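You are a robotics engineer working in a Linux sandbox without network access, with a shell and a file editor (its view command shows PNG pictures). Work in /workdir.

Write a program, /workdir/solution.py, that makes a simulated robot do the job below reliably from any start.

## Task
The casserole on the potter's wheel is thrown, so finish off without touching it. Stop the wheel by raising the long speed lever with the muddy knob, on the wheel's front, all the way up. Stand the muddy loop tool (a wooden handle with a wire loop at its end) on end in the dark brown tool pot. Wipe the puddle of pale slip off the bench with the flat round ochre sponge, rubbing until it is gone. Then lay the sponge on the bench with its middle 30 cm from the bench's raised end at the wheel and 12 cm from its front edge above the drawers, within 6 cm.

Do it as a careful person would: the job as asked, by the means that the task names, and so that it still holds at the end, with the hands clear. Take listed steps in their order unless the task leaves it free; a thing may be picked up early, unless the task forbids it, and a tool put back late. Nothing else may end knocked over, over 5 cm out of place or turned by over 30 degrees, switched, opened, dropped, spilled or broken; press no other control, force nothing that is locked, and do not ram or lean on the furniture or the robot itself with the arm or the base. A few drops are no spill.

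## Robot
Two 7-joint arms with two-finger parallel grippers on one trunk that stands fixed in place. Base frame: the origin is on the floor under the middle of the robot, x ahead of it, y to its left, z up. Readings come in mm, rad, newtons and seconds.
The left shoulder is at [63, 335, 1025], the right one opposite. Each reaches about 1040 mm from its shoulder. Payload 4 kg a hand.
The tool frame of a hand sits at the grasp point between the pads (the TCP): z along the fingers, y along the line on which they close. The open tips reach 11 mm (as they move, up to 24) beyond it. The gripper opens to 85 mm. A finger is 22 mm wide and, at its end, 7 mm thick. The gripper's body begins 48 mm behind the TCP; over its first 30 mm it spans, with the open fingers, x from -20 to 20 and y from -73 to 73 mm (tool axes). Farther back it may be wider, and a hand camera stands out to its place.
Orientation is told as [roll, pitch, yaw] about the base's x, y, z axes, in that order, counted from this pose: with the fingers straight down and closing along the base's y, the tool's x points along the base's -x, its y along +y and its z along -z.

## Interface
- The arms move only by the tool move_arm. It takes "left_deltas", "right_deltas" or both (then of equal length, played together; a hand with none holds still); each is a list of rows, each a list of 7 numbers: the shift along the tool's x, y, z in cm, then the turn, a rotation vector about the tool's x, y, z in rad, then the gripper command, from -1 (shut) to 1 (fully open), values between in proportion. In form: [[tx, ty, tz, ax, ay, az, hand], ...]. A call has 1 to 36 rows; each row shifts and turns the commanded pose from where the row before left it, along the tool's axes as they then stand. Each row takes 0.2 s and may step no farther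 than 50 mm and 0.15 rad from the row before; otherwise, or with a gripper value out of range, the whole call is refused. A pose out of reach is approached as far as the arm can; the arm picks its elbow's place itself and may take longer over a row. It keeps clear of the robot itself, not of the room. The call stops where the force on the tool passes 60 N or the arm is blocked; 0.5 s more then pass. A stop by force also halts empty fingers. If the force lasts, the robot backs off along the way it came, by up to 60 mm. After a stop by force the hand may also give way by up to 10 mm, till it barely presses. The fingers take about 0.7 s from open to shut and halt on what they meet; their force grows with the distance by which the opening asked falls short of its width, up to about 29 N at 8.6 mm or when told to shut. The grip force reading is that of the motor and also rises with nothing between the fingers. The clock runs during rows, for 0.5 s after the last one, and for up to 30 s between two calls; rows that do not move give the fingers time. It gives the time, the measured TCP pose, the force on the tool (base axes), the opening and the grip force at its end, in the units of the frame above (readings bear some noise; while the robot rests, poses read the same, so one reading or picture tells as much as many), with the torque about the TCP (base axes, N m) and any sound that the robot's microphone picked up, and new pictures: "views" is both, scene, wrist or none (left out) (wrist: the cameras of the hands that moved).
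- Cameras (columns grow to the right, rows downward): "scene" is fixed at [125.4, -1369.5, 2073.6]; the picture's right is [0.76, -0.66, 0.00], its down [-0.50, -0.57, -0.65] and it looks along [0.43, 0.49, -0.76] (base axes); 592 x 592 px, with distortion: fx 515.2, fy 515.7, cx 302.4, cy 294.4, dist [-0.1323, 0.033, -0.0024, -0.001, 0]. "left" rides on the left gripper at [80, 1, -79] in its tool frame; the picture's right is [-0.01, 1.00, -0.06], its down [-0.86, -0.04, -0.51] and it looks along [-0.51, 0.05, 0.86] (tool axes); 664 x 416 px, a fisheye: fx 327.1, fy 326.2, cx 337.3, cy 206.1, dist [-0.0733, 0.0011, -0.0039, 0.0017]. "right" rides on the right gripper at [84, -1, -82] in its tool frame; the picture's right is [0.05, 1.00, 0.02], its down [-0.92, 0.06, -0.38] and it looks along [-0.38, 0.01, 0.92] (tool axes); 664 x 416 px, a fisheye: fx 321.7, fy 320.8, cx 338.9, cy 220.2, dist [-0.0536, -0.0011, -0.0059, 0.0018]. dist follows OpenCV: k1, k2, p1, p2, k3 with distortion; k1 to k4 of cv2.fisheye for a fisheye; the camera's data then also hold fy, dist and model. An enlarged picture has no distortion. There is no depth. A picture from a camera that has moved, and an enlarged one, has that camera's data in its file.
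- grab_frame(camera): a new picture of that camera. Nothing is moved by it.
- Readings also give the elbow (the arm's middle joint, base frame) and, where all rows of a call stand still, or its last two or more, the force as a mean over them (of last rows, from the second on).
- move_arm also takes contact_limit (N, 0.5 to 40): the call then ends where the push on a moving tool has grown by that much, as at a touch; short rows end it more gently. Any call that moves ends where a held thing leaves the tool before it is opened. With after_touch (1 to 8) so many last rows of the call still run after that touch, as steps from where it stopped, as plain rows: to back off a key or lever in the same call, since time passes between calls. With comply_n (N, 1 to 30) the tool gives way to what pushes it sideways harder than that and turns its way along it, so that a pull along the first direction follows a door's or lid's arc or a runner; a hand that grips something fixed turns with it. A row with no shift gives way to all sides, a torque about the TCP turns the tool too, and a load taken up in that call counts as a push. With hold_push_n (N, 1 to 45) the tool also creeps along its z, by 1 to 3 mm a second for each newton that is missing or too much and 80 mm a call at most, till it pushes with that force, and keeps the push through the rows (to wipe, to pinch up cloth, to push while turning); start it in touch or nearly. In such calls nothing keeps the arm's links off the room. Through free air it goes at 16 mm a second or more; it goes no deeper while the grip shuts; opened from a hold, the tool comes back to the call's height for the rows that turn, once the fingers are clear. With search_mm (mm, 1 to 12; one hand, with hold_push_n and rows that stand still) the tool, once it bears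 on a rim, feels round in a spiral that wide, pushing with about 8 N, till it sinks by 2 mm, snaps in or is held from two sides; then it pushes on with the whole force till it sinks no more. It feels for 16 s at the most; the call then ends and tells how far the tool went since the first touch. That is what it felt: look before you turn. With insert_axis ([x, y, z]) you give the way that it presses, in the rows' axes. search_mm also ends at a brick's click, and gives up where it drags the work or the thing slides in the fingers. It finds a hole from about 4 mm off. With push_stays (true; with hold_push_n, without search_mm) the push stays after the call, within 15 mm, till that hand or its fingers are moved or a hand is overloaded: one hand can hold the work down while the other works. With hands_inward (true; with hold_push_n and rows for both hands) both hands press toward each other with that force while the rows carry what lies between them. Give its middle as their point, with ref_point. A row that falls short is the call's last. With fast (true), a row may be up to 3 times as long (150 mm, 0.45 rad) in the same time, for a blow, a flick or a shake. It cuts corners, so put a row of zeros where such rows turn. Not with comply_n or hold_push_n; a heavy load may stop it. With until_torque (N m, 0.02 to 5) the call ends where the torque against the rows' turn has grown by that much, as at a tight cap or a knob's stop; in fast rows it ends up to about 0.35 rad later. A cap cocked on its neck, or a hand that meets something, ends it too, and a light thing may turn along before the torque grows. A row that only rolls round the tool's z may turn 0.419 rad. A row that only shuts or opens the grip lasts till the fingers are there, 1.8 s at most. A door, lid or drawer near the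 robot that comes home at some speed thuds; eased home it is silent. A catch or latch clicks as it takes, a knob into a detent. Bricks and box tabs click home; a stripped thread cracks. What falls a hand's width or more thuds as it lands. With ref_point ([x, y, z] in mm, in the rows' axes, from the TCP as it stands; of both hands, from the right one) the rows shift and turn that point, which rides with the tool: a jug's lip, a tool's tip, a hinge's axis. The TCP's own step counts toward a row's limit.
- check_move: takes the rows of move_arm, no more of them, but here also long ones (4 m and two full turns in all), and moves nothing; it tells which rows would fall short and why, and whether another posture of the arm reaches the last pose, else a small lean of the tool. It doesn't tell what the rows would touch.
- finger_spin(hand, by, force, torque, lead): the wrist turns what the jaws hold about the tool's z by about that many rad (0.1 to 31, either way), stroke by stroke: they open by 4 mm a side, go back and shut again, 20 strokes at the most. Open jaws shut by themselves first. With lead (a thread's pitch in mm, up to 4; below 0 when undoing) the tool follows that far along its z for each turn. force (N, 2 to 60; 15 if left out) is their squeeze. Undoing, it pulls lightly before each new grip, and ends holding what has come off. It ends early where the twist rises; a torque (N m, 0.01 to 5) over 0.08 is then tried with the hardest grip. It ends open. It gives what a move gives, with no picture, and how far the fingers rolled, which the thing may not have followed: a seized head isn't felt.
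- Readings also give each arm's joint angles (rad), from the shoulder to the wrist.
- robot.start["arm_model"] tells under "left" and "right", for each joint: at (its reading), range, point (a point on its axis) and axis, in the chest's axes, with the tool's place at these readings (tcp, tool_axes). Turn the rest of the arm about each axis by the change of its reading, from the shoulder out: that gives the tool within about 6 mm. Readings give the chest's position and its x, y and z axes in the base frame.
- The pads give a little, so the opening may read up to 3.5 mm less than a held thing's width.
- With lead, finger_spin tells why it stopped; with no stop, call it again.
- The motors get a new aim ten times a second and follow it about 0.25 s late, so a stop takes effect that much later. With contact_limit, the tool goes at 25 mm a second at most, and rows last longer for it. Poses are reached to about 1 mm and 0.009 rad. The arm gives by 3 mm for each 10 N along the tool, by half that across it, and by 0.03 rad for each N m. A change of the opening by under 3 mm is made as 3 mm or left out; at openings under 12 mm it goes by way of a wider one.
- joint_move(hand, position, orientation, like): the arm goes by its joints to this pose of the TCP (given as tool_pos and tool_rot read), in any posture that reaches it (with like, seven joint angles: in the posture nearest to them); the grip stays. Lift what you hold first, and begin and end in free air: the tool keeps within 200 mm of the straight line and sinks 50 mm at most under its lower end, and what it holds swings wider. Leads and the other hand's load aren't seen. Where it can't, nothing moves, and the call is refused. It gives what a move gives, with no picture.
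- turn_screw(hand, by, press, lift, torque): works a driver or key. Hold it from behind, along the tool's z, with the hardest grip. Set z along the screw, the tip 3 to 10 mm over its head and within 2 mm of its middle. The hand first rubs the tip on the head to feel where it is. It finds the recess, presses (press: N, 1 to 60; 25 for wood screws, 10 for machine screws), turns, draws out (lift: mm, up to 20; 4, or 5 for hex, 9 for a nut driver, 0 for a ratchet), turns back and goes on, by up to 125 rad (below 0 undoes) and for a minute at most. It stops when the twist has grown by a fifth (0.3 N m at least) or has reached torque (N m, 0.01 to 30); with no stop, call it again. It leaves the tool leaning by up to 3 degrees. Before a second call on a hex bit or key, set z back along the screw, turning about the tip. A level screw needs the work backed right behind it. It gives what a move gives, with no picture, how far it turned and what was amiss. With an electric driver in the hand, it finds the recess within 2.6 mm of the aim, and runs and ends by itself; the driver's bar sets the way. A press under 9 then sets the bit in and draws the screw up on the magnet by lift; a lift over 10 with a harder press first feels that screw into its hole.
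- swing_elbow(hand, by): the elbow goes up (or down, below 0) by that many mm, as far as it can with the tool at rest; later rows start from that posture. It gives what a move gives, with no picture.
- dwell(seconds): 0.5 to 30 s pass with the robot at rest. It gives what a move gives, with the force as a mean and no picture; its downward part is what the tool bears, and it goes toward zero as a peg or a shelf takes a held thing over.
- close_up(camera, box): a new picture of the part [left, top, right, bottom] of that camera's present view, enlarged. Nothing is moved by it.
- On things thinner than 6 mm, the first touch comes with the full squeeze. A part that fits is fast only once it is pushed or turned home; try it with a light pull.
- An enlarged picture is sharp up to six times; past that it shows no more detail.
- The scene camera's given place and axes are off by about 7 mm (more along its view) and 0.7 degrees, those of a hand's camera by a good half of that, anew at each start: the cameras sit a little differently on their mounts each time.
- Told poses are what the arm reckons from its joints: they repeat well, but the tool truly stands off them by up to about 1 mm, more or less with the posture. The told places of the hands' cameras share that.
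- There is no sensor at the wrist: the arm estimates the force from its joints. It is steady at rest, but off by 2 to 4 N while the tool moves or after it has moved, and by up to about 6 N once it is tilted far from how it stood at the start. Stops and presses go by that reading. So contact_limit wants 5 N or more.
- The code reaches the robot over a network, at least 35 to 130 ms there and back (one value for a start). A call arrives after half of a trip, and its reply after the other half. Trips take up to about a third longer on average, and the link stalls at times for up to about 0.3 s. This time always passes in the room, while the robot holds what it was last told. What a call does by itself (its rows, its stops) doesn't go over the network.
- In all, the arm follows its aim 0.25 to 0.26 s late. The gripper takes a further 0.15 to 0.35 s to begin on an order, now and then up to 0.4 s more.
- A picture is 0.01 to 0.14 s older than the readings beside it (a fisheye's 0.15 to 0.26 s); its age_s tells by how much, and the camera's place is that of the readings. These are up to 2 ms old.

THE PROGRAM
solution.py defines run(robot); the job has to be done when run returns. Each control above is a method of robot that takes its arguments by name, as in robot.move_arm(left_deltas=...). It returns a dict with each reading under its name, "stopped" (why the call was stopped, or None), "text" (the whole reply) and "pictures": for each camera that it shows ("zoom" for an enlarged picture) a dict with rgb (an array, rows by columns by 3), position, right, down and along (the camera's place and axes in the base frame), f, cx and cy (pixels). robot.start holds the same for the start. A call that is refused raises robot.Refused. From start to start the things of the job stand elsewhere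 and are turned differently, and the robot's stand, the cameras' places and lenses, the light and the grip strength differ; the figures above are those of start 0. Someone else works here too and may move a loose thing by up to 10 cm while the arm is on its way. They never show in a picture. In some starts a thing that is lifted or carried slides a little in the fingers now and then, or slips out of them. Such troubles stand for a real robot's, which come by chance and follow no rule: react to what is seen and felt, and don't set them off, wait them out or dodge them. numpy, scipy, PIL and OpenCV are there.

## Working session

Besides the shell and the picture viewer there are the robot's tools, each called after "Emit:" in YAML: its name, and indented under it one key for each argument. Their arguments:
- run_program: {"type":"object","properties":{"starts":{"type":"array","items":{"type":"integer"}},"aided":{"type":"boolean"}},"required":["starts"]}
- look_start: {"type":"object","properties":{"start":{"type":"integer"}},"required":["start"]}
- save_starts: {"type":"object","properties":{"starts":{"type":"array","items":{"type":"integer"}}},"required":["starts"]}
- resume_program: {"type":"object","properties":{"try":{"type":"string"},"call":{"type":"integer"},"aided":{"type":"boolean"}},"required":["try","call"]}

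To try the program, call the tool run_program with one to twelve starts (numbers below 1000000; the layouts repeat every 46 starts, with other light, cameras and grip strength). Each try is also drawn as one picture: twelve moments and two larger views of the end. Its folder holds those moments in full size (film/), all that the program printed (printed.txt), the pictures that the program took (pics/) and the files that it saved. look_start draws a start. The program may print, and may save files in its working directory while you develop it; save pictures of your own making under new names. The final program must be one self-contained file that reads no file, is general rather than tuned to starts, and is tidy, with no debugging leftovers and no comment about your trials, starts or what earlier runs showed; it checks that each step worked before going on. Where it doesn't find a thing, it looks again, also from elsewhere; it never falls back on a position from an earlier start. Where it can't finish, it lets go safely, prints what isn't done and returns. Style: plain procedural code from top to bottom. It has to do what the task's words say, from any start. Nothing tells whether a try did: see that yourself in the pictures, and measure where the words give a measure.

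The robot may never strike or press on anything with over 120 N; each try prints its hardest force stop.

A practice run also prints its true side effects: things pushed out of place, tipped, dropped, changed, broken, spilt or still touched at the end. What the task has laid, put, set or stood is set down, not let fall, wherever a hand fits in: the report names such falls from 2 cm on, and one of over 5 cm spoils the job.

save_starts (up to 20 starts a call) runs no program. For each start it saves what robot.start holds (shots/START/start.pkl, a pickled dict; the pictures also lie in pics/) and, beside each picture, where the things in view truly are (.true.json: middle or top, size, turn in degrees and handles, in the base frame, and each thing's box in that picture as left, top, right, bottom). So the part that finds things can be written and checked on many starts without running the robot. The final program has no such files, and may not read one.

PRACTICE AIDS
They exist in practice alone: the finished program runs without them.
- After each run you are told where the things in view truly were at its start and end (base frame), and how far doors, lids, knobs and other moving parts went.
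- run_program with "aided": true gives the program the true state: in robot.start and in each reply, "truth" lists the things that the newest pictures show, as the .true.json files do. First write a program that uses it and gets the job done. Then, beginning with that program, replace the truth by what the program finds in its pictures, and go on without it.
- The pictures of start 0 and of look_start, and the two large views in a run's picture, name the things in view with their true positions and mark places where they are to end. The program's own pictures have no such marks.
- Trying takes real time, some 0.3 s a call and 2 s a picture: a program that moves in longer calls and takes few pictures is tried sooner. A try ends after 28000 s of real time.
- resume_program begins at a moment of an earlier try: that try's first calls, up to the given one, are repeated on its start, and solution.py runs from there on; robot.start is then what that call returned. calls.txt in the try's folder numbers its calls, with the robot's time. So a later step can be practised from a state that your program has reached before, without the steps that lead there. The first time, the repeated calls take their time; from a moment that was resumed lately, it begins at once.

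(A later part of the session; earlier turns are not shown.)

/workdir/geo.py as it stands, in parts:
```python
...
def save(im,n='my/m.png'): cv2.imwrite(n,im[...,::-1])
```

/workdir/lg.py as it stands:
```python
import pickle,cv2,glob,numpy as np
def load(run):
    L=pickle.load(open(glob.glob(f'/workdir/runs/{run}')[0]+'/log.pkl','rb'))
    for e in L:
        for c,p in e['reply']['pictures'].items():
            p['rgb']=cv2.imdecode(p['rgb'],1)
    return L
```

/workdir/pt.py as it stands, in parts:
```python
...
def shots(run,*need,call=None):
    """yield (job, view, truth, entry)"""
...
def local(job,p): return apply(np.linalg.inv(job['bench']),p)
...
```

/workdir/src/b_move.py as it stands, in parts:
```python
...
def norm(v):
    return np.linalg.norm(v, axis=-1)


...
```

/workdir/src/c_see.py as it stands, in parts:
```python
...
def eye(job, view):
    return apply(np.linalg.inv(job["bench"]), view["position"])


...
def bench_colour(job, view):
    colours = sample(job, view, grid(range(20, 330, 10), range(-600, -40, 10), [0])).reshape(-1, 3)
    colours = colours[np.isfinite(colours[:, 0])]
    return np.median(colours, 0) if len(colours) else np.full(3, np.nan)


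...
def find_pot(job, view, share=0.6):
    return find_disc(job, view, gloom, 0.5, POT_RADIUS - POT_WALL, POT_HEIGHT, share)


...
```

```bash
cd /workdir && cat src/d_job.py
```

```text
# ---------------------------------------------------------------- looking

def look_at(job, what, place, distance, slant=0.0):
    """Point a hand's camera at a place, about `slant` off the vertical, and take a picture.

    A hand that holds something looks past it to one side.
    """
    aims = [[-0.2, 0.66, 0.72], [-0.2, -0.66, 0.72]] if len(job["load"]) else [[-0.28, 0, 0.96]]
    routes, costs = [], []
    headings, tilts = np.arange(-120, 121, 15) * DEG, np.arange(6, 60, 10) * DEG
    for heading, tilt, aim in product(headings, tilts, aims):
        T = shift(place) @ facing(heading, tilt) @ shift(-CAMERA - distance * np.array(aim))
        sight = unit(apply(T, CAMERA) - place)
        cost = 2 * abs(np.arccos(min(1.0, sight[2])) - slant) + 0.2 * abs(heading)
        if job["pot"] is not None and place[2] < POT_HEIGHT:
            passing = place[:2] + np.outer([50, 100, 150], sight[:2] / sight[2])
            cost += max(0, 3 - norm(passing - job["pot"]).min() / 50)
        if len(job["load"]):
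            held = apply(T, job["load"][:, :3].mean(0, keepdims=True))
            cost += held[0, 2] / 60 + 1.5 * (not sponge_fits(job, held[:, :2])[0])
        routes.append([T])
        costs.append(cost)
    hand, _ = approach(job, what, routes, costs, SQUEEZED if len(job["load"]) else OPEN)
    return picture(job, hand)


def seek(job, what, find, height, distance, views):
    """Find a thing from right above it: (finding, view).

    The search begins where these views show it and goes on from all over the bench.
    """
    def middle(found):
        return np.append(np.atleast_2d(found).mean(0)[:2], height)

    hints = (find(job, view) for view in views)
    looks = [(middle(hint), 0.0) for hint in hints if hint is not None][:1]
    looks += [(np.array([x, y, height]), slant * DEG) for x, y, slant in SWEEP]
    for place, slant in looks:
        for far in (distance + 60 * (slant > 0), distance):
            view = look_at(job, what, place, far, slant)
            found = find(job, view)
            print("  seek", what, place, view["camera"], None if found is None else middle(found), job.get("dbg"))  #dbg
            if found is None:
                break
            if norm(middle(found) - place) < 60:
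                return found, view
            place = middle(found)
    raise Mishap(what + " was not found")


def seems_moved(job, what, place):
    """End the attempt, unless the thing was missed at this place before and then found there."""
    before, job["missed_at"][what] = job["missed_at"].get(what), place[:2]
    if before is None or norm(place[:2] - before) > 5:
        raise Mishap(what + " has moved")


def watch_pot(job):
    """End the attempt if the scene camera sees the pot elsewhere than when it last saw it."""
    scene = make_view(job, job["robot"].start["pictures"]["scene"], "scene")
    scene = close_up(job, scene, [*job["pot"], POT_HEIGHT], 190)
    seen, before = find_pot(job, scene, share=0.9), job["pot_in_scene"]
    print("  scene pot", seen, job["dbg"])  #dbg
    if seen is not None and norm(seen - job["pot"]) < 150:
        job["pot_in_scene"] = seen
        if before is not None and norm(seen - before) > 12:
            seems_moved(job, "the pot", job["pot"])


def locate_bench(job):
    """Find the bench's frame from both hands' cameras, high beside the trunk."""
    start = job["robot"].start
    for hand in HANDS:
        rest(job, hand)
        if job["attempt"]:
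            nod = np.append(toward(2.4 * job["attempt"]), 0)
            move(job, hand, [pose(job, hand) @ turn(nod, 20 * DEG)])
    for hand in HANDS:
        shot = picture(job, hand)
        job["survey"].append((hand, dict(job["now"], pictures={hand: shot["shot"]})))
        job["camera_error"][hand] = camera_error(hand, [start, job["survey"][-1][1]])
    views = survey(job)
    rough = search_bench(job, views + [make_view(job, start["pictures"]["scene"], "scene")])
    frame, seen = fit_bench(dict(job, bench=rough), views)
    print("bench", seen, tb(job, frame))  #dbg
    if seen < 0.78:
        raise Mishap("the bench was not found")
    job["bench"] = frame
    if job["attempt"]:
        for hand in HANDS:
            rest(job, hand)


def survey(job):
    """The hands' views of the whole work place, the latest first."""
    return [make_view(dict(job, now=reply, load=NO_LOAD), reply["pictures"][hand], hand)
            for hand, reply in job["survey"][::-1]]


def touch_bench(job, spot):
    """The height at which the finger tips meet something at this spot."""
    choices = list(product(np.arange(-90, 91, 15) * DEG, np.array([0, 10, 20, 30]) * DEG))
    lows = [tips_at(spot, facing(*choice), AROUND_TOOL, 20) for choice in choices]
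    routes = [[raised(T, 170), T] for T in lows]
    hand, index = approach(job, "the bench", routes, [3 * tilt for _, tilt in choices], AROUND_TOOL)
    high, low = routes[index]
    job["width"][hand] = AROUND_TOOL
    creep(job, hand, [low])
    touched = move(job, hand, [shift(-42 * Z) @ low], 1.5, contact_limit=7)
    height = lowest_tip(pose(job, hand), opening(job, hand))
    print("  touch", spot, touched, height, job["now"][hand + "_contact_force"])  #dbg
    move(job, hand, [low])
    job["width"][hand] = OPEN
    go(job, hand, [high])
    if not touched:
        raise Mishap("the bench was not felt")
    return height


def feel_bench(job):
    """Touch the bench till the two lowest spots agree on its height, and fit its frame anew."""
    view = look_at(job, "the bench", np.array([190, -270, 0]), 400)
    views = [view] + survey(job)
    sightings = (find_pot(job, view) for view in views)
    job["pot"] = next((pot for pot in sightings if pot is not None), None)
    line = find_tool(job, view)
    used, heights = [] if line is None else [apply(lying(line), 25 * X)[:2]], []
    while len(heights) < 2 or heights[1] - heights[0] > relaxing(job, 2.5, 5):
        if len(heights) == 4:
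            raise Mishap("the touches on the bench do not agree")
        used.append(find_bare_spot(job, view, used))
        heights = sorted(heights + [touch_bench(job, used[-1])])
    job["bench"] = job["bench"] @ shift(np.mean(heights[:2]) * Z)
    job["bench"], _ = fit_bench(job, views)
    job["overview"] = view
    print("bench felt", _, tb(job, job["bench"]))  #dbg


# ---------------------------------------------------------------- holding and letting go

def take(job, hand, frame, balls):
    """Note what the hand now holds (balls in the thing's frame) and where it took it."""
    held = np.linalg.inv(pose(job, hand)) @ frame
    job["load"] = np.array([[*apply(held, ball[:3]), *ball[3:]] for ball in balls])
    job["taken_at"] = pose(job, hand)
    return held


def set_down(job, poses, costs):
    """Lay what the busy hand holds on the bench, with the hand at one of these poses."""
    width = OPEN if job["width"][job["busy"]] == SQUEEZED else AROUND_TOOL
    routes = [[shift(45 * Z) @ T, T] for T in poses]
    hand, index = approach(job, "a place on the bench", routes, costs, width)
    go(job, hand, [shift(6 * Z) @ poses[index]], 15)
    move(job, hand, [poses[index]], 3, contact_limit=10)
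    let_go(job, hand, width)


def let_go(job, hand, width):
    """Open the fingers on the bench, slip them off backward and lift them."""
    ease_fingers(job, hand, width)
    job["load"] = NO_LOAD
    T = pose(job, hand)
    back = unit(np.cross(T[:3, 1], Z))
    move(job, hand, [shift(15 * back + 3 * Z) @ T, shift(20 * back + 32 * Z) @ T], 6)
    move(job, hand, [raised(pose(job, hand), 170)])
    job["width"][hand] = OPEN


def back_off(job):
    """After a mishap, put back what is still held and bring the hand into the clear."""
    hand = job["busy"]
    if hand is None:
        return
    if len(job["load"]) and still_held(job, hand):
        job["handicap"][hand] += 1
        move(job, hand, [raised(pose(job, hand), 60 if job["pot_filled"] else 290)], 20)
        try:
            set_down(job, [job["taken_at"]], [0.0])
        except Mishap:
            if still_held(job, hand):
                move(job, hand, [raised(job["taken_at"], pose(job, hand)[2, 3])])
                move(job, hand, [job["taken_at"]], 5, contact_limit=10)
            let_go(job, hand, OPEN)
        return
    job["load"] = NO_LOAD
    T = pose(job, hand) @ shift(-50 * Z)
    if T[2, 3] < 200:
        move(job, hand, [T, raised(T, 200)], 25)
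    set_fingers(job, hand, OPEN)


def still_held(job, hand):
    job["now"] = job["robot"].dwell(seconds=0.5)
    print("  held?", opening(job, hand), job["now"][hand + "_gripper_force"])  #dbg
    if job["width"][hand] == SQUEEZED:
        return job["now"][hand + "_gripper_force"] > 1.2
    return opening(job, hand) > 4


# ---------------------------------------------------------------- the lever

def under_knob(pivot, angle, dip, skew, below=0.0, back=0.0):
    """The pose with the sides of the nearly shut fingers under the knob."""
    knob = shift(pivot) @ turn(X, angle) @ shift(KNOB_MIDDLE * Y)
    fingers = facing(0, np.pi / 2 - dip) @ turn(X, skew)
    return knob @ fingers @ shift([-KNOB_RADIUS - 11 - below, 0, -2 - back])


def lever_route(pivot, angle, dip, skew):
    """Down before the wheel, in under the knob, up with it, and out again."""
    lookout = shift([-10, 0, 130]) @ under_knob(pivot, angle, dip + 15 * DEG, skew, 0, 110)
    return [raised(lookout, 170), lookout,
            under_knob(pivot, angle, dip, skew, 12, 65),
            under_knob(pivot, angle, dip, skew, 12),
            under_knob(pivot, LEVER_UP + 4 * DEG, dip, skew),
            under_knob(pivot, LEVER_UP, dip, skew, 12, 65)]


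def raise_lever(job):
    """Lift the speed lever by its knob till its stop is felt, and see that it stays there."""
    lever = find_lever(job, survey(job), LEVER_MOUNT, 15)
    if lever is None or job["attempt"] % 3 == 2:
        views = [look_at(job, "the lever", LEVER_MOUNT + 130 * Y, 480, slant * DEG)
                 for slant in (30, 50)]
        lever = find_lever(job, views, LEVER_MOUNT, 20)
    if lever is None:
        raise Mishap("the lever was not found")
    pivot, angle = lever
    print("far lever", pivot, angle / DEG, tl(job, pivot))  #dbg
    choices = list(product(np.array([15, 25, 35, 45, 52, 58]) * DEG, np.arange(-50, 51, 10) * DEG))
    routes = [lever_route(pivot, angle, *choice) for choice in choices]
    costs = [7 * (dip - 22 * DEG) ** 2 + skew ** 2 for dip, skew in choices]
    hand, index = approach(job, "the lever", routes, costs, NEARLY_SHUT)
    way, (high, lookout, ready, _, _, aside) = choices[index], routes[index]
    go(job, hand, [lookout], 30)
    views = [picture(job, hand)]
    job["width"][hand] = NEARLY_SHUT
    go(job, hand, [ready], 25)
    lever = find_lever(job, views + [picture(job, hand)], pivot, 12)
    if lever is None:
        raise Mishap("the lever was not seen from near by")
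    pivot, angle = lever
    print("lever", hand, np.array(way) / DEG, pivot, angle / DEG, tl(job, pivot))  #dbg
    go(job, hand, [under_knob(pivot, angle, *way, 12)], 15)
    arc = np.linspace(angle, max(angle, LEVER_UP - 6 * DEG), 4)
    move(job, hand, [under_knob(pivot, a, *way, 2) for a in arc], 7)
    up, beyond = (under_knob(pivot, LEVER_UP + more * DEG, *way) for more in (0, 8))
    touched = move(job, hand, [up, beyond], 3, contact_limit=relaxing(job, 12, 40))
    held_back = touched or not arrived(job, hand, beyond)
    print("  push", touched, held_back, job["now"][hand + "_contact_force"])  #dbg
    move(job, hand, [pose(job, hand) @ shift(-34 * X)], 10)     # straight off, not to drag it
    go(job, hand, [aside], 15)
    lever = find_lever(job, [picture(job, hand)], pivot, 0)
    print("  lever after", None if lever is None else lever[1] / DEG, tl(job, pivot))  #dbg
    job["width"][hand] = OPEN
    go(job, hand, [lookout, high], 30)
    if not held_back or lever is None or lever[1] < LEVER_UP - relaxing(job, 3.5, 7.5) * DEG:
        raise Mishap("the lever is not at its upper stop")


# ---------------------------------------------------------------- the loop tool

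def tool_grip(along, heading, tilt, cant):
    """A grip on the lying handle: the hand's pose in the frame of the loop tool."""
    attitude = turn(X, cant) @ facing(heading, tilt)
    return shift(-HANDLE_RADIUS * Z) @ tips_at([along, 0], attitude, 2 * HANDLE_RADIUS, 0.3)


def in_pot(job, grip):
    """The hand's poses that stand the tool on its loop in the pot, and their costs.

    The handle leans toward the far side of the rim, and has only a short way to sink against it.
    """
    poses, costs = [], []
    leans = np.array([4, 9, 14]) * DEG
    for heading, lean, gap in product(np.arange(-180, 180, 15) * DEG, leans, (0, 5, 10)):
        floor = shift([*job["pot"], POT_FLOOR + gap]) @ turn(Z, heading)
        foot = shift(((POT_HEIGHT - POT_FLOOR) * lean - 17) * X) @ turn(Y, np.pi / 2 - lean)
        poses.append(floor @ foot @ shift((HANDLE_LENGTH / 2 - TOOL_LENGTH) * X) @ grip)
        costs.append(0.15 * gap + 3 * abs(lean - leans[1]))
    return np.array(poses), np.array(costs)


def end_grips(job):
    """Grips on the handle's end, and for each hand their costs on the way into the pot."""
    job, grips, costs = dict(job, load=TOOL_BALLS), [], []
    for lean, cant in product(np.arange(-8, 33, 8) * DEG, np.arange(-12, 13, 6) * DEG):
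        grips.append(tool_grip(17 + 14 * lean - HANDLE_LENGTH / 2, np.pi, -lean, cant))
        poses, own = in_pot(job, grips[-1])
        own = own + 2 * abs(lean - 24 * DEG) + 6 * abs(cant)
        costs.append([min(own + 8 * unease(job, hand, poses, NEARLY_SHUT) ** 3) for hand in HANDS])
    return np.array(grips), np.array(costs)


def pick_tool(job, line, grips, costs):
    """Lift the tool with one of these grips: (hand, grip's index).

    The hand may come down askew, so that the closing fingers turn the tool.
    """
    pads = 16 * Z
    choices, routes, totals = list(product(range(len(grips)), np.arange(-30, 31, 15) * DEG)), [], []
    for index, skew in choices:
        pivot = shift(apply(grips[index], pads))
        turned = lying(line) @ pivot @ turn(Z, skew) @ np.linalg.inv(pivot)
        gap = norm(apply(turned, TOOL_BALLS[:, :3])[:, :2] - job["pot"]).min() - POT_RADIUS
        routes.append([shift(height * Z) @ turned @ grips[index] for height in (130, 0.5)])
        totals.append(costs[index] + abs(skew) * (4 if gap > 25 else 100))
    hand, choice = approach(job, "the loop tool", routes, np.transpose(totals), AROUND_TOOL)
    index, T = choices[choice][0], routes[choice][-1]
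    print("tool grip", hand, index, "lean", index // 5 * 8 - 8, "cant", index % 5 * 6 - 12, "skew %.0f" % (choices[choice][1] / DEG))  #dbg
    watch_pot(job)
    job["width"][hand] = AROUND_TOOL
    for height in (55, 22, -0.5):
        creep(job, hand, [shift(height * Z) @ T])
        if not tool_stays(job, picture(job, hand), line):
            print("  stays not", job["dbg"], tt(job, line))  #dbg
            seems_moved(job, "the loop tool", line)
        print("  stays", job["dbg"], tt(job, line))  #dbg
    set_fingers(job, hand, 0)
    print("  width", opening(job, hand), job["now"][hand + "_contact_force"])  #dbg
    if abs(opening(job, hand) - 2 * HANDLE_RADIUS) > 5:
        let_go(job, hand, AROUND_TOOL)
        raise Mishap("the fingers missed the handle")
    take(job, hand, pose(job, hand) @ np.linalg.inv(grips[index]), TOOL_BALLS)
    T = shift((15 + SPONGE_HEIGHT * (norm(line[:2] - job["sponge"]) < 150)) * Z) @ T
    go(job, hand, [T], 8)
    inward = grid(range(0, 151, 30), range(-80, 81, 40), [10]).reshape(-1, 3)
    near_edge = np.maximum(0, 130 - T[0, 3] - inward[:, 0])
    approach(job, "the middle of the bench", [[shift(way) @ T] for way in inward],
             near_edge / 30 + norm(inward) / 200, NEARLY_SHUT)
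    return hand, index


def lay_tool_handy(job, grip, ends, costs):
    """Lay the held tool in the open, turned so that a hand gets at the end of its handle."""
    lines = grid([80, 130], range(-400, -139, 65), np.arange(0, 360, 30) * DEG).reshape(-1, 3)
    places = np.array([lying(line) for line in lines])
    toil = [(own + 8 * unease(job, hand, shift(2 * Z) @ places[:, None] @ ends, AROUND_TOOL)).min(1)
            + job["handicap"][hand] for hand, own in zip(HANDS, costs.T)]
    room = np.minimum(200, norm(lines[:, :2] - job["pot"]))
    set_down(job, places @ grip, np.minimum(*toil) - room / 100)


def way_to_pot(job, hand, grip):
    """Turn the tool upright, at best low over open bench: the poses into the pot, or None."""
    poses, costs = in_pot(job, grip)
    beside = np.vstack([150 * Z, grid([-80, -40, 0], [-130, 130, 170, 210], [30]).reshape(-1, 3)])
    routes = [[shift(off) @ T, shift([*off[:2], 150]) @ T, shift(150 * Z) @ T, T]
              for off, T in product(beside, poses)]
    spots = job["pot"] + beside[:, :2]
    cramped = np.interp(room_around(job, spots), [0, 140], [3, 0])
    costs = np.add.outer(cramped + np.maximum(0, 185 - spots[:, 0]) / 40, costs).ravel()
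    try:
        _, index = approach(job, "the pot", routes, costs, NEARLY_SHUT)
    except Mishap:
        if not still_held(job, hand):
            raise
        job["handicap"][hand] += 2
        return None
    print("in pot", beside[index // len(poses)], index % len(poses), "%.1f" % costs[index], th(job, hand, grip))  #dbg
    return routes[index][1:]


def lower_into_pot(job, hand, route):
    """Carry the tool over the pot, stand it on the pot's floor and let go."""
    *carry, standing = route
    go(job, hand, carry, 25)
    watch_pot(job)
    move(job, hand, [standing], 5, contact_limit=8)
    gap = pose(job, hand)[2, 3] - standing[2, 3]
    print("  lowered", gap, job["now"]["stopped"], job["now"][hand + "_contact_force"])  #dbg
    if not still_held(job, hand):
        raise Mishap("the loop tool slipped out")
    if gap > 40:
        raise Mishap("the loop tool did not go into the pot")
    if not pot_beneath(job, picture(job, hand)):
        seems_moved(job, "the pot", job["pot"])
    set_fingers(job, hand, 30)
    job["load"] = NO_LOAD
    T = pose(job, hand) @ shift(-45 * Z)
    move(job, hand, [T], 10)
    job["width"][hand] = OPEN
    move(job, hand, [shift(90 * Z) @ T])


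def look_into_pot(job, views):
    """Find the pot, and note whether the tool stands in it."""
    job["pot_filled"] = True
    job["pot"], view = seek(job, "the pot", find_pot, POT_HEIGHT, 250, views)
    job["pot_filled"] = job["taken_at"] is not None and pot_holds_tool(job, view)
    print("pot", job["pot"], job["pot_filled"], tp(job, "brown tool pot", job["pot"]))  #dbg
    return view


def stand_tool(job):
    view = look_into_pot(job, [job["overview"]] + survey(job))
    if job["pot_filled"]:
        return
    job["pot_in_scene"] = None
    watch_pot(job)
    job["sponge"], _ = seek(job, "the sponge", find_sponge, 0, 280, [view] + survey(job))
    print("sponge at", job["sponge"], tp(job, "muddy round sponge", job["sponge"]))  #dbg
    line, _ = seek(job, "the loop tool", find_tool, 0, 300, [])
    print("tool", line, tt(job, line))  #dbg
    watch_pot(job)
    ends, costs = end_grips(job)
    others = list(product((-20, 25), (0, np.pi), np.arange(-40, 41, 20) * DEG))
    grips = [*ends, *(tool_grip(*other, 0) for other in others)]
    makeshift = [[7 + abs(tilt)] * 2 for _, _, tilt in others]
    hand, index = pick_tool(job, line, grips, np.vstack([costs, makeshift]))
    route = way_to_pot(job, hand, ends[index]) if index < len(ends) else None
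    if route is None:
        lay_tool_handy(job, grips[index], ends, costs)
        raise Mishap("the loop tool had to be laid down for a better grip")
    lower_into_pot(job, hand, route)
    look_into_pot(job, [view])
    if not job["pot_filled"]:
        raise Mishap("the loop tool is not in the pot")


# ---------------------------------------------------------------- the sponge

def sponge_grip(place, heading, tilt, width, height, back=0.0):
    """The sponge is as wide as the open fingers, so they take it behind its middle."""
    return tips_at(place - (20 + back) * toward(heading), facing(heading, tilt), width, height)


def sponge_fits(job, places):
    return room_around(job, places) > SPONGE_RADIUS + 4


def strokes(job, hand, slip, heading, tilt):
    """Strokes to and fro over the slip, as far as they are free: (poses, shortfall to 1)."""
    T = sponge_grip(np.zeros(2), heading, tilt, SQUEEZED, 1.5)
    middle, half = (slip[:, 0].max() + slip[:, 0].min()) / 2, max(18, np.ptp(slip[:, 0]) / 2 - 7)
    poses, off = [], np.full(len(slip), np.inf)
    for x in np.linspace(middle + half, middle - half, int(2 * half / 23) + 2):
        across = slip[np.abs(slip[:, 0] - x) < 30, 1]
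        if len(across) == 0:
            continue
        first, last = across.min() - 16, across.max() + 16
        places = grid([x], np.arange(first - 48, last + 49, 4))[0]
        lane, y = np.array([shift(place) @ T for place in places]), places[:, 1]
        free = (sponge_fits(job, places) & (stretch(job, hand, lane) < 0.8)
                & (crowding(job, lane, hand_balls(SQUEEZED)) < 0.5))
        runs, near = ndimage.label(free)[0], (y > first - 20) & (y < last + 20)
        if (free & near).any():
            run = runs == np.argmax(np.bincount(runs[free & near]))
            run &= (y >= min(first, y[run].max() - 32)) & (y <= max(last, y[run].min() + 32))
            poses += list(lane[run][[0, -1] if len(poses) % 4 else [-1, 0]])
            off = np.minimum(off, norm(slip[:, None] - places[run]).min(1))
    return poses or [shift(slip.mean(0)) @ T] * 2, np.interp(off, [14, 40], [0, 1]).mean() ** 0.5


def pick_sponge(job, place, slip):
    """Take the sponge in a way that lets it get at the slip: (hand, tilt)."""
    tilts = np.arange(12, 55, 6) * DEG
    toil = {(hand, tilt): min(strokes(job, hand, slip[::3], heading, tilt - PRESSES[0])[1]
                             for heading in HEADINGS[::3])
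            for hand in HANDS for tilt in tilts}
    choices = list(product(HEADINGS, tilts))
    routes = [[raised(sponge_grip(place, *choice, OPEN, 32, 14), 130),
               sponge_grip(place, *choice, OPEN, 4, 12),
               sponge_grip(place, *choice, OPEN, 4)] for choice in choices]
    costs = [[2 * tilt + 10 * toil[hand, tilt] for _, tilt in choices] for hand in HANDS]
    hand, index = approach(job, "the sponge", routes, costs, OPEN)
    way = choices[index]
    creep(job, hand, [sponge_grip(place, *way, OPEN, 32, 14)])
    seen = find_sponge(job, picture(job, hand))
    print("sponge grip", hand, np.array(way) / DEG, toil[hand, way[1]], seen, job["dbg"], tp(job, "muddy round sponge", place))  #dbg
    if seen is not None and norm(seen - place) > 10:
        seems_moved(job, "the sponge", place)
    elif seen is not None:
        place = seen
    low = np.interp(way[1], [18 * DEG, 42 * DEG], [4, 1])
    go(job, hand, [sponge_grip(place, *way, OPEN, height, back)
                   for height, back in ((32, 14), (low, 12), (low, -6))], 7)
    ease_fingers(job, hand, SQUEEZED)
    if not still_held(job, hand):
        let_go(job, hand, OPEN)
        raise Mishap("the fingers missed the sponge")
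    middles = np.vstack([(SPONGE_RADIUS - 12) * circle(12), 14 * circle(4)])
    take(job, hand, shift([*place + 4 * toward(way[0]), SPONGE_HEIGHT / 2]),
         [[*middle, 14, 5] for middle in middles])
    go(job, hand, [shift(30 * Z) @ pose(job, hand)], 10)
    return hand, way[1]


def rub(job, hand, slip, tilt):
    """Rub over the slip lane by lane, and back again with the turns at the other ends."""
    paths, missed = zip(*[strokes(job, hand, slip, heading, tilt) for heading in HEADINGS])
    routes = [[shift(35 * Z) @ path[0], *path[:2], *path[-2:]] for path in paths]
    _, index = approach(job, "the puddle", routes, 15 * np.array(missed), SQUEEZED)
    path = paths[index]
    print("rub", HEADINGS[index] / DEG, missed[index], len(path), ts(job, hand))  #dbg
    back = [T for first in range(len(path) - 2, -1, -2) for T in path[first:first + 2]]
    stopped = move(job, hand, path[:1], 10) or move(job, hand, path[1:] + back, 18)
    print("  rubbed", job["now"][hand + "_contact_force"], ts(job, hand))  #dbg
    stopped = stopped or move(job, hand, routes[index][:1], 15)
    if stopped or not still_held(job, hand):
        raise Mishap(stopped or "the sponge slipped out")


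def slip_left(job):
    """Look at where the puddle was, till all of that is seen: the places still under slip."""
    cells = BENCH_CELLS[::4, ::4]
    away = KDTree(job["puddle"]).query(cells[..., :2])[0]
    unseen, slip = away < 4, np.zeros(away.shape, bool)
    for slant in (0, 35 * DEG, 55 * DEG):
        middle = cells[unseen].mean(0)
        view = look_at(job, "the wiped place", middle, 240 if len(job["load"]) else 300, slant)
        view = close_up(job, view, middle, 120)
        slip |= find_slip(job, view)[::4, ::4] & (away < 25)
        colours = sample(job, view, cells)
        glare = ndimage.binary_opening(colours[..., 2] > 250, iterations=3)
        unseen &= np.isnan(colours[..., 0]) | glare
        print("  slip left", 16 * slip.sum(), "unseen", 16 * unseen.sum(), cells[slip][::max(1, slip.sum() // 4), :2].tolist())  #dbg
        if unseen.sum() < 10:
            break
    return cells[slip, :2]


def lay_sponge(job, tilt):
    """Lay the sponge as near its place as the pot allows."""
    rings = [radius * circle(1 + radius // 3) for radius in (0, 16, 32, 46)]
    places = SPONGE_GOAL + np.vstack(rings)[:, :2]
    choices = list(product(places[sponge_fits(job, places)], HEADINGS))
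    if not choices:
        raise Mishap("the sponge's place is not free")
    set_down(job, [sponge_grip(place, heading, tilt, SQUEEZED, 3) for place, heading in choices],
             [norm(place - SPONGE_GOAL) / 12 for place, _ in choices])


def wipe_and_lay(job):
    """Rub till no slip is seen, lay the sponge at its place, and look at both once more."""
    job["sponge"] = None      # from here on it is not something to keep clear of
    if job["puddle"] is None:
        views = [job["overview"]] + survey(job)
        puddle, job["overview"] = seek(job, "the puddle", find_puddle, 0, 330, views)
        job["puddle"] = job["slip"] = puddle[::17]
    place, _ = seek(job, "the sponge", find_sponge, 0, 280, [job["overview"]] + survey(job))
    hand, tilt = pick_sponge(job, place, job["puddle"])
    for press in PRESSES:
        if len(job["slip"]) == 0:
            break
        rub(job, hand, job["slip"], tilt - press)
        job["slip"] = slip_left(job)
    lay_sponge(job, tilt)
    job["overview"] = look_at(job, "the sponge", np.append(SPONGE_GOAL, 0), 300)
    place = find_sponge(job, job["overview"])
    print("laid", place, job["dbg"], tp(job, "muddy round sponge", SPONGE_GOAL))  #dbg
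    if place is None or norm(place - SPONGE_GOAL) > 55:
        raise Mishap("the sponge is not at its place")
    job["slip"] = slip_left(job)
    if len(job["slip"]) > relaxing(job, 0, 8):
        raise Mishap("some slip is left")


# ---------------------------------------------------------------- the job

def run(robot):
    job = {"robot": robot, "now": robot.start, "attempt": 0, "bench": np.eye(4),
           "busy": None, "width": dict.fromkeys(HANDS, OPEN), "load": NO_LOAD,
           "camera_error": dict.fromkeys(HANDS, np.zeros(3)),
           "survey": [(hand, robot.start) for hand in HANDS], "taken_at": None, "missed_at": {},
           "pot": None, "pot_filled": False, "sponge": None, "puddle": None}
    steps = [(locate_bench, None), (raise_lever, "stop the wheel"), (feel_bench, None),
             (stand_tool, "stand the loop tool in the pot"),
             (wipe_and_lay, "wipe up the slip and lay the sponge at its place")]
    while steps and job["attempt"] < ATTEMPTS:
        if job["attempt"] == 0:
            job["handicap"] = dict.fromkeys(HANDS, 0.0)
        try:
            steps[0][0](job)
            steps, job["attempt"] = steps[1:], 0
        except (Mishap, robot.Refused) as mishap:
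            print("The attempt failed:", mishap)
            back_off(job)
            job["attempt"] += 1
    if job["busy"]:
        rest(job, job["busy"])
    print("Not done: " + "; ".join(words for _, words in steps if words) if steps else "Done.")
```

View /workdir/runs/042_start167016/film.png

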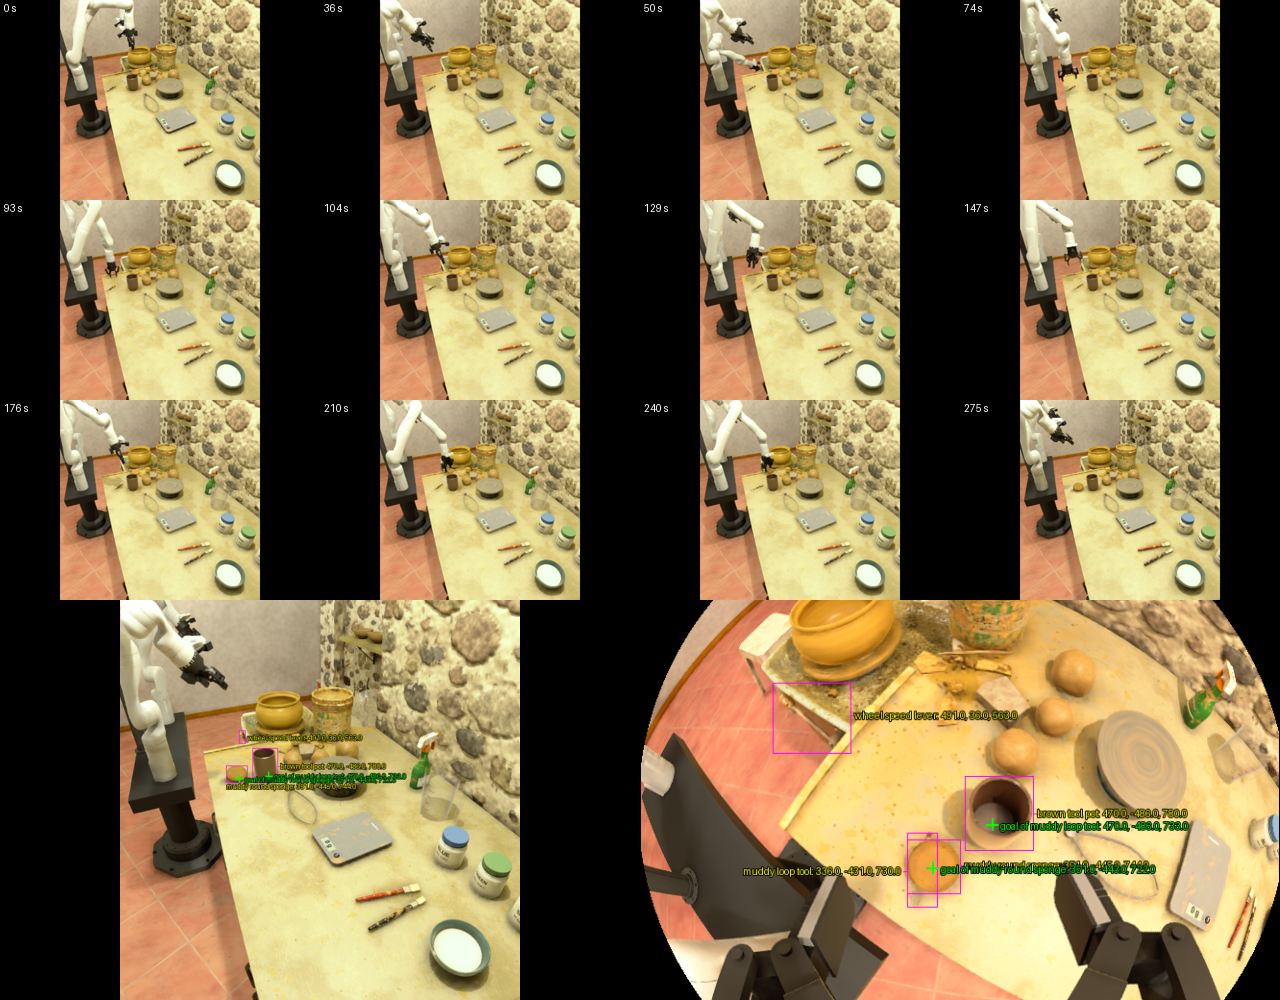

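```bash
cd /workdir && sed -n 78,125p runs/042_start167016/calls.txt | cut -c1-220; cat pt.py; cat prop.py
```

```text
78 159.5 s move_arm
79 160.8 s dwell
80 160.9 s grab_frame
81 162.5 s move_arm
82 163.6 s dwell
83 163.7 s grab_frame
84 165.3 s move_arm
85 166.2 s move_arm
86 167.3 s move_arm
87 168.4 s dwell
88 170.4 s move_arm
89 172.4 s move_arm
90 175.6 s move_arm
91 176.7 s dwell
92 176.8 s grab_frame
93 181.6 s move_arm
94 182.7 s dwell
95 182.8 s grab_frame
96 186.2 s move_arm
97 187.3 s dwell
98 187.3 s grab_frame
99 191.2 s move_arm
100 195.4 s move_arm
101 196.6 s dwell
102 196.7 s grab_frame
103 199.2 s move_arm
104 204.4 s move_arm
105 205.5 s dwell
106 206.8 s move_arm
107 210.5 s move_arm
108 211.9 s move_arm
109 219.7 s move_arm
110 227.4 s move_arm
111 235.2 s move_arm
112 236.2 s move_arm
113 239.0 s move_arm
114 240.1 s dwell
115 242.5 s move_arm
116 243.6 s dwell
117 243.6 s grab_frame
118 243.7 s close_up
119 246.5 s move_arm
120 247.7 s move_arm
121 248.8 s move_arm
122 253.2 s move_arm
123 255.4 s move_arm
124 256.8 s move_arm
125 258.5 s move_arm
import pickle,time,glob
from lg import load
import geo
from geo import save,mont
for _p in ('a_head','b_move','c_see'): exec(compile(open(f'/workdir/src/{_p}.py').read(),_p,'exec'))
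np.set_printoptions(precision=1,suppress=True,linewidth=200)
def true_bench(T):
    T={t['name']:t for t in T} if isinstance(T,list) else T
    b=np.array(T['pottery bench']['top']); d=np.array(T['wheel speed lever']['pivot'])-b
    return shift(b)@turn(Z,np.arctan2(d[1],d[0])-np.arctan2(823,-112.5))@shift([-350,680,0])
def fake(now,bench,**k):
    return {'now':now,'bench':bench,'load':np.zeros((0,5)),'camera_error':dict.fromkeys(HANDS,np.zeros(3)),'pot':None,'sponge':None,'attempt':1,'busy':None,**k}
_c={}
def shots(run,*need,call=None):
    """yield (job, view, truth, entry)"""
    if run not in _c: _c.clear(); _c[run]=load(run)
    L=_c[run]; B=true_bench(L[0]['reply']['truth']) if 'truth' in L[0]['reply'] else None; truth={}
    for n,e in enumerate(L):
        r=e['reply']; e['n']=n
        if 'left_tool_pos' in r: now=r
        truth={**truth,**{t['name']:t for t in r.get('truth',[])}}
        if all((w[1:] not in e['stack']) if w[0]=='!' else (w in e['stack']) for w in need) and (call is None or e['call']==call):
            for c,p in r['pictures'].items():
                job=fake(now,B if B is not None else e['bench'],**{'camera_error':calib(run),**e.get('job',{})})
                yield job,make_view(job,p,e['kw'].get('camera',c)),truth,e
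import os
def calib(run):
    f=f'/workdir/my/cal_{run.split("start")[1]}.pkl'
    if not os.path.exists(f):
        L=_c[run]; pickle.dump({h:camera_error(h,[L[0]['reply']]) for h in HANDS},open(f,'wb'))
    return pickle.load(open(f,'rb'))
def local(job,p): return apply(np.linalg.inv(job['bench']),p)
def err(B,T):
    D=np.linalg.inv(T)@B; return np.array([*D[:3,3],np.arctan2(D[1,0],D[0,0])/DEG])
def u8(c): return np.nan_to_num(c).clip(0,255).astype(np.uint8).copy()
R8=[f'008_start{s}' for s in (1,3,5,9,17,18,24,30)]
R10=[f'010_start{s}' for s in (1,3,5,9,12,17,18,24,27,30)]
def true_tool(job,tr):
    t=tr['muddy loop tool']; yaw=t['yaw']*DEG-np.arctan2(job['bench'][1,0],job['bench'][0,0])
    return local(job,t['centre'])[:2]-65*np.array([np.cos(yaw),np.sin(yaw)]),yaw
from pt import *
import json
from PIL import Image
T=json.load(open('shots/82878/pics/000_scene.true.json'))
T=T if isinstance(T,list) else T.get('things',T)
B=true_bench(T)
d='runs/037_start82878/pics/'
def vw(n):
    s=json.load(open(d+n+'.json')); s={k:(np.array(v) if isinstance(v,list) else v) for k,v in s.items()}
    s['rgb']=np.array(Image.open(d+n+'.png').convert('RGB'))
    return dict(s,shot=s,camera='x',colours=s['rgb'].astype(np.float32))
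job=fake(None,B)
TT={t['name']:t for t in T}
job['pot']=local(job,TT['brown tool pot']['centre'])[:2]
if __name__=='__main__':
    print(job['pot'],local(job,[807,-111,725]),local(job,[876,-77,718]))
    names=sorted(f[:-4] for f in os.listdir(d) if f.endswith('png'))
    for i,n in enumerate(names):
        if int(n[:3])<110 or 'zoom' in n: continue
        zs=[]
        for m in names[i+1:]:
            if 'zoom' not in m: break
            zs.append(m)
        import pt
        def cu(job,view,place,r):
            z=zs.pop(0) if zs else None
            print('   cand',place,z,end=' ')
            return vw(z) if z else view
        pt.close_up=cu
        te=tool_ends
        def te2(job,v,l):
            r=te(job,v,l); print(r[0]*[1,1,1/DEG],job['dbg'],end=' | '); return r
        pt.tool_ends=te2
        print(n,end=' '); r=pt.find_tool(job,vw(n)); print('=>',r, 'sponge',find_sponge(job,vw(n)))
```

```bash
cd /workdir && python -c "
from PIL import Image
d='runs/042_start167016/pics/'
ns=['053_right','079_right','102_right','113_right']
im=Image.new('RGB',(1328,832))
for i,n in enumerate(ns): im.paste(Image.open(d+n+'.png'),((i%2)*664,(i//2)*416))
im.save('my/a.png')"; ls runs | sed 's/_.*//' | uniq -c | tail -25; ls runs/*/log.pkl | sed 's/_.*//' | uniq -c
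```

```text
      3 009
     10 010
      2 011
      6 012
      6 014
      8 015
     10 016
     12 017
     12 018
     12 025
     12 026
     12 027
     12 028
     12 029
     12 031
      1 032
      1 033
      1 034
     12 035
     12 036
     12 037
     12 039
      8 040
      6 041
     12 042
      8 runs/008
      3 runs/009
     10 runs/010
      2 runs/011
      6 runs/012
      6 runs/014
      8 runs/015
     10 runs/016
     12 runs/017
     12 runs/018
     12 runs/025
     12 runs/026
     12 runs/027
     12 runs/028
     12 runs/031
     12 runs/035
     12 runs/039
      8 runs/040
      6 runs/041
```

View /workdir/my/a.png

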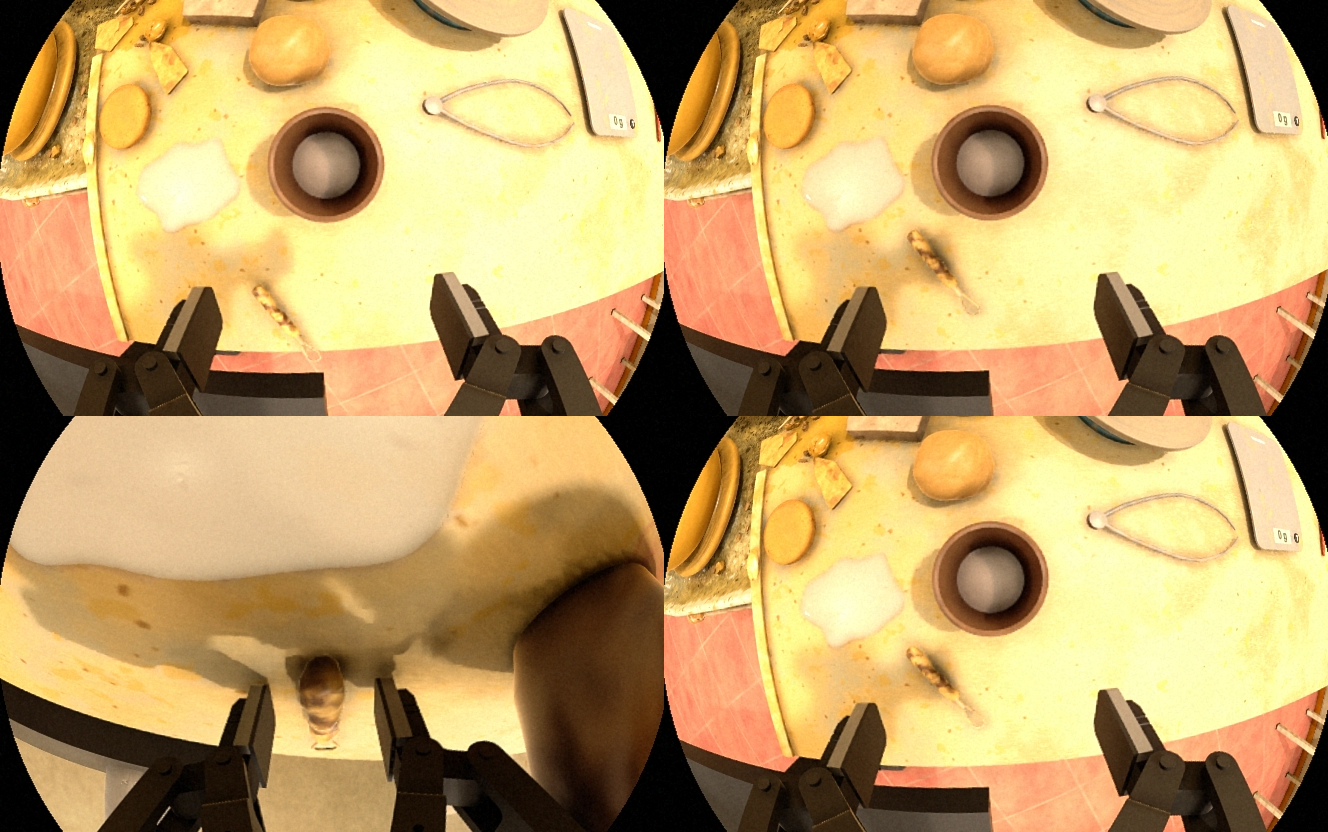

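Emit:
save_starts:
  starts: [167016]

```text
shots/167016: start.pkl, pics/000_scene.true.json, pics/000_right.true.json, pics/000_left.true.json
```

```bash
cd /workdir && cat > pot1.py <<'E'
from pt import *
out=[]
for f in sorted(glob.glob('runs/*/log.pkl')):
    run=f.split('/')[1]
    if int(run[:3])<14: continue
    try:
        for job,view,tr,e in shots(run,'look_into_pot',call='grab_frame'):
            job['attempt']=0
            p=find_pot(job,view)
            if p is None: continue
            if norm(eye(job,view)[:2]-p)>110: continue
            job['pot']=p
            here={t['name']:t for t in e['reply'].get('truth',[])}
            t=here.get('muddy loop tool') or tr.get('muddy loop tool')
            if t is None: continue
            c=local(job,t['centre']); filled=bool(norm(c[:2]-p)<40 and c[2]>40)
            v={k:x for k,x in view.items() if k not in('colours','shot')}
            out.append((run,e['n'],filled,{k:job[k] for k in('bench','pot')},v,bench_colour(job,view)))
    except Exception as x: print(run,repr(x))
pickle.dump(out,open('my/pots.pkl','wb')); print(len(out),sum(o[2] for o in out))
E
time python pot1.py
```

```text
483 131
real	1m57.958s
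user	1m42.543s
sys	0m9.431s
```

```bash
cd /workdir && for r in runs/029* runs/036* runs/037* runs/042*; do s=${r##*start}; [ -d shots/$s ] || echo -n "$s,"; done
```

```text
124804,158153,165181,16685,17840,179047,29512,39410,46457,5386,57739,80639,113616,134521,166124,183275,34362,39181,42097,65414,8764,87730,116061,129143,137937,164288,183347,31706,3475,58356,5840,64193,64243,
```

Emit:
save_starts:
  starts: [124804,158153,165181,16685,17840,179047,29512,39410,46457,5386,57739,80639,113616,134521,166124,183275,34362]

```text
shots/124804: start.pkl, pics/000_scene.true.json, pics/000_right.true.json, pics/000_left.true.json
shots/158153: start.pkl, pics/000_scene.true.json, pics/000_right.true.json, pics/000_left.true.json
shots/165181: start.pkl, pics/000_scene.true.json, pics/000_right.true.json, pics/000_left.true.json
shots/16685: start.pkl, pics/000_scene.true.json, pics/000_right.true.json, pics/000_left.true.json
shots/17840: start.pkl, pics/000_scene.true.json, pics/000_right.true.json, pics/000_left.true.json
shots/179047: start.pkl, pics/000_scene.true.json, pics/000_right.true.json, pics/000_left.true.json
shots/29512: start.pkl, pics/000_scene.true.json, pics/000_right.true.json, pics/000_left.true.json
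shots/39410: start.pkl, pics/000_scene.true.json, pics/000_right.true.json, pics/000_left.true.json
shots/46457: start.pkl, pics/000_scene.true.json, pics/000_right.true.json, pics/000_left.true.json
shots/5386: start.pkl, pics/000_scene.true.json, pics/000_right.true.json, pics/000_left.true.json
shots/57739: start.pkl, pics/000_scene.true.json, pics/000_right.true.json, pics/000_left.true.json
shots/80639: start.pkl, pics/000_scene.true.json, pics/000_right.true.json, pics/000_left.true.json
shots/113616: start.pkl, pics/000_scene.true.json, pics/000_right.true.json, pics/000_left.true.json
shots/134521: start.pkl, pics/000_scene.true.json, pics/000_right.true.json, pics/000_left.true.json
shots/166124: start.pkl, pics/000_scene.true.json, pics/000_right.true.json, pics/000_left.true.json
shots/183275: start.pkl, pics/000_scene.true.json, pics/000_right.true.json, pics/000_left.true.json
shots/34362: start.pkl, pics/000_scene.true.json, pics/000_right.true.json, pics/000_left.true.json
```

Emit:
save_starts:
  starts: [39181,42097,65414,8764,87730,116061,129143,137937,164288,183347,31706,3475,58356,5840,64193,64243]

```text
shots/39181: start.pkl, pics/000_scene.true.json, pics/000_right.true.json, pics/000_left.true.json
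shots/42097: start.pkl, pics/000_scene.true.json, pics/000_right.true.json, pics/000_left.true.json
shots/65414: start.pkl, pics/000_scene.true.json, pics/000_right.true.json, pics/000_left.true.json
shots/8764: start.pkl, pics/000_scene.true.json, pics/000_right.true.json, pics/000_left.true.json
shots/87730: start.pkl, pics/000_scene.true.json, pics/000_right.true.json, pics/000_left.true.json
shots/116061: start.pkl, pics/000_scene.true.json, pics/000_right.true.json, pics/000_left.true.json
shots/129143: start.pkl, pics/000_scene.true.json, pics/000_right.true.json, pics/000_left.true.json
shots/137937: start.pkl, pics/000_scene.true.json, pics/000_right.true.json, pics/000_left.true.json
shots/164288: start.pkl, pics/000_scene.true.json, pics/000_right.true.json, pics/000_left.true.json
shots/183347: start.pkl, pics/000_scene.true.json, pics/000_right.true.json, pics/000_left.true.json
shots/31706: start.pkl, pics/000_scene.true.json, pics/000_right.true.json, pics/000_left.true.json
shots/3475: start.pkl, pics/000_scene.true.json, pics/000_right.true.json, pics/000_left.true.json
shots/58356: start.pkl, pics/000_scene.true.json, pics/000_right.true.json, pics/000_left.true.json
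shots/5840: start.pkl, pics/000_scene.true.json, pics/000_right.true.json, pics/000_left.true.json
shots/64193: start.pkl, pics/000_scene.true.json, pics/000_right.true.json, pics/000_left.true.json
shots/64243: start.pkl, pics/000_scene.true.json, pics/000_right.true.json, pics/000_left.true.json
```

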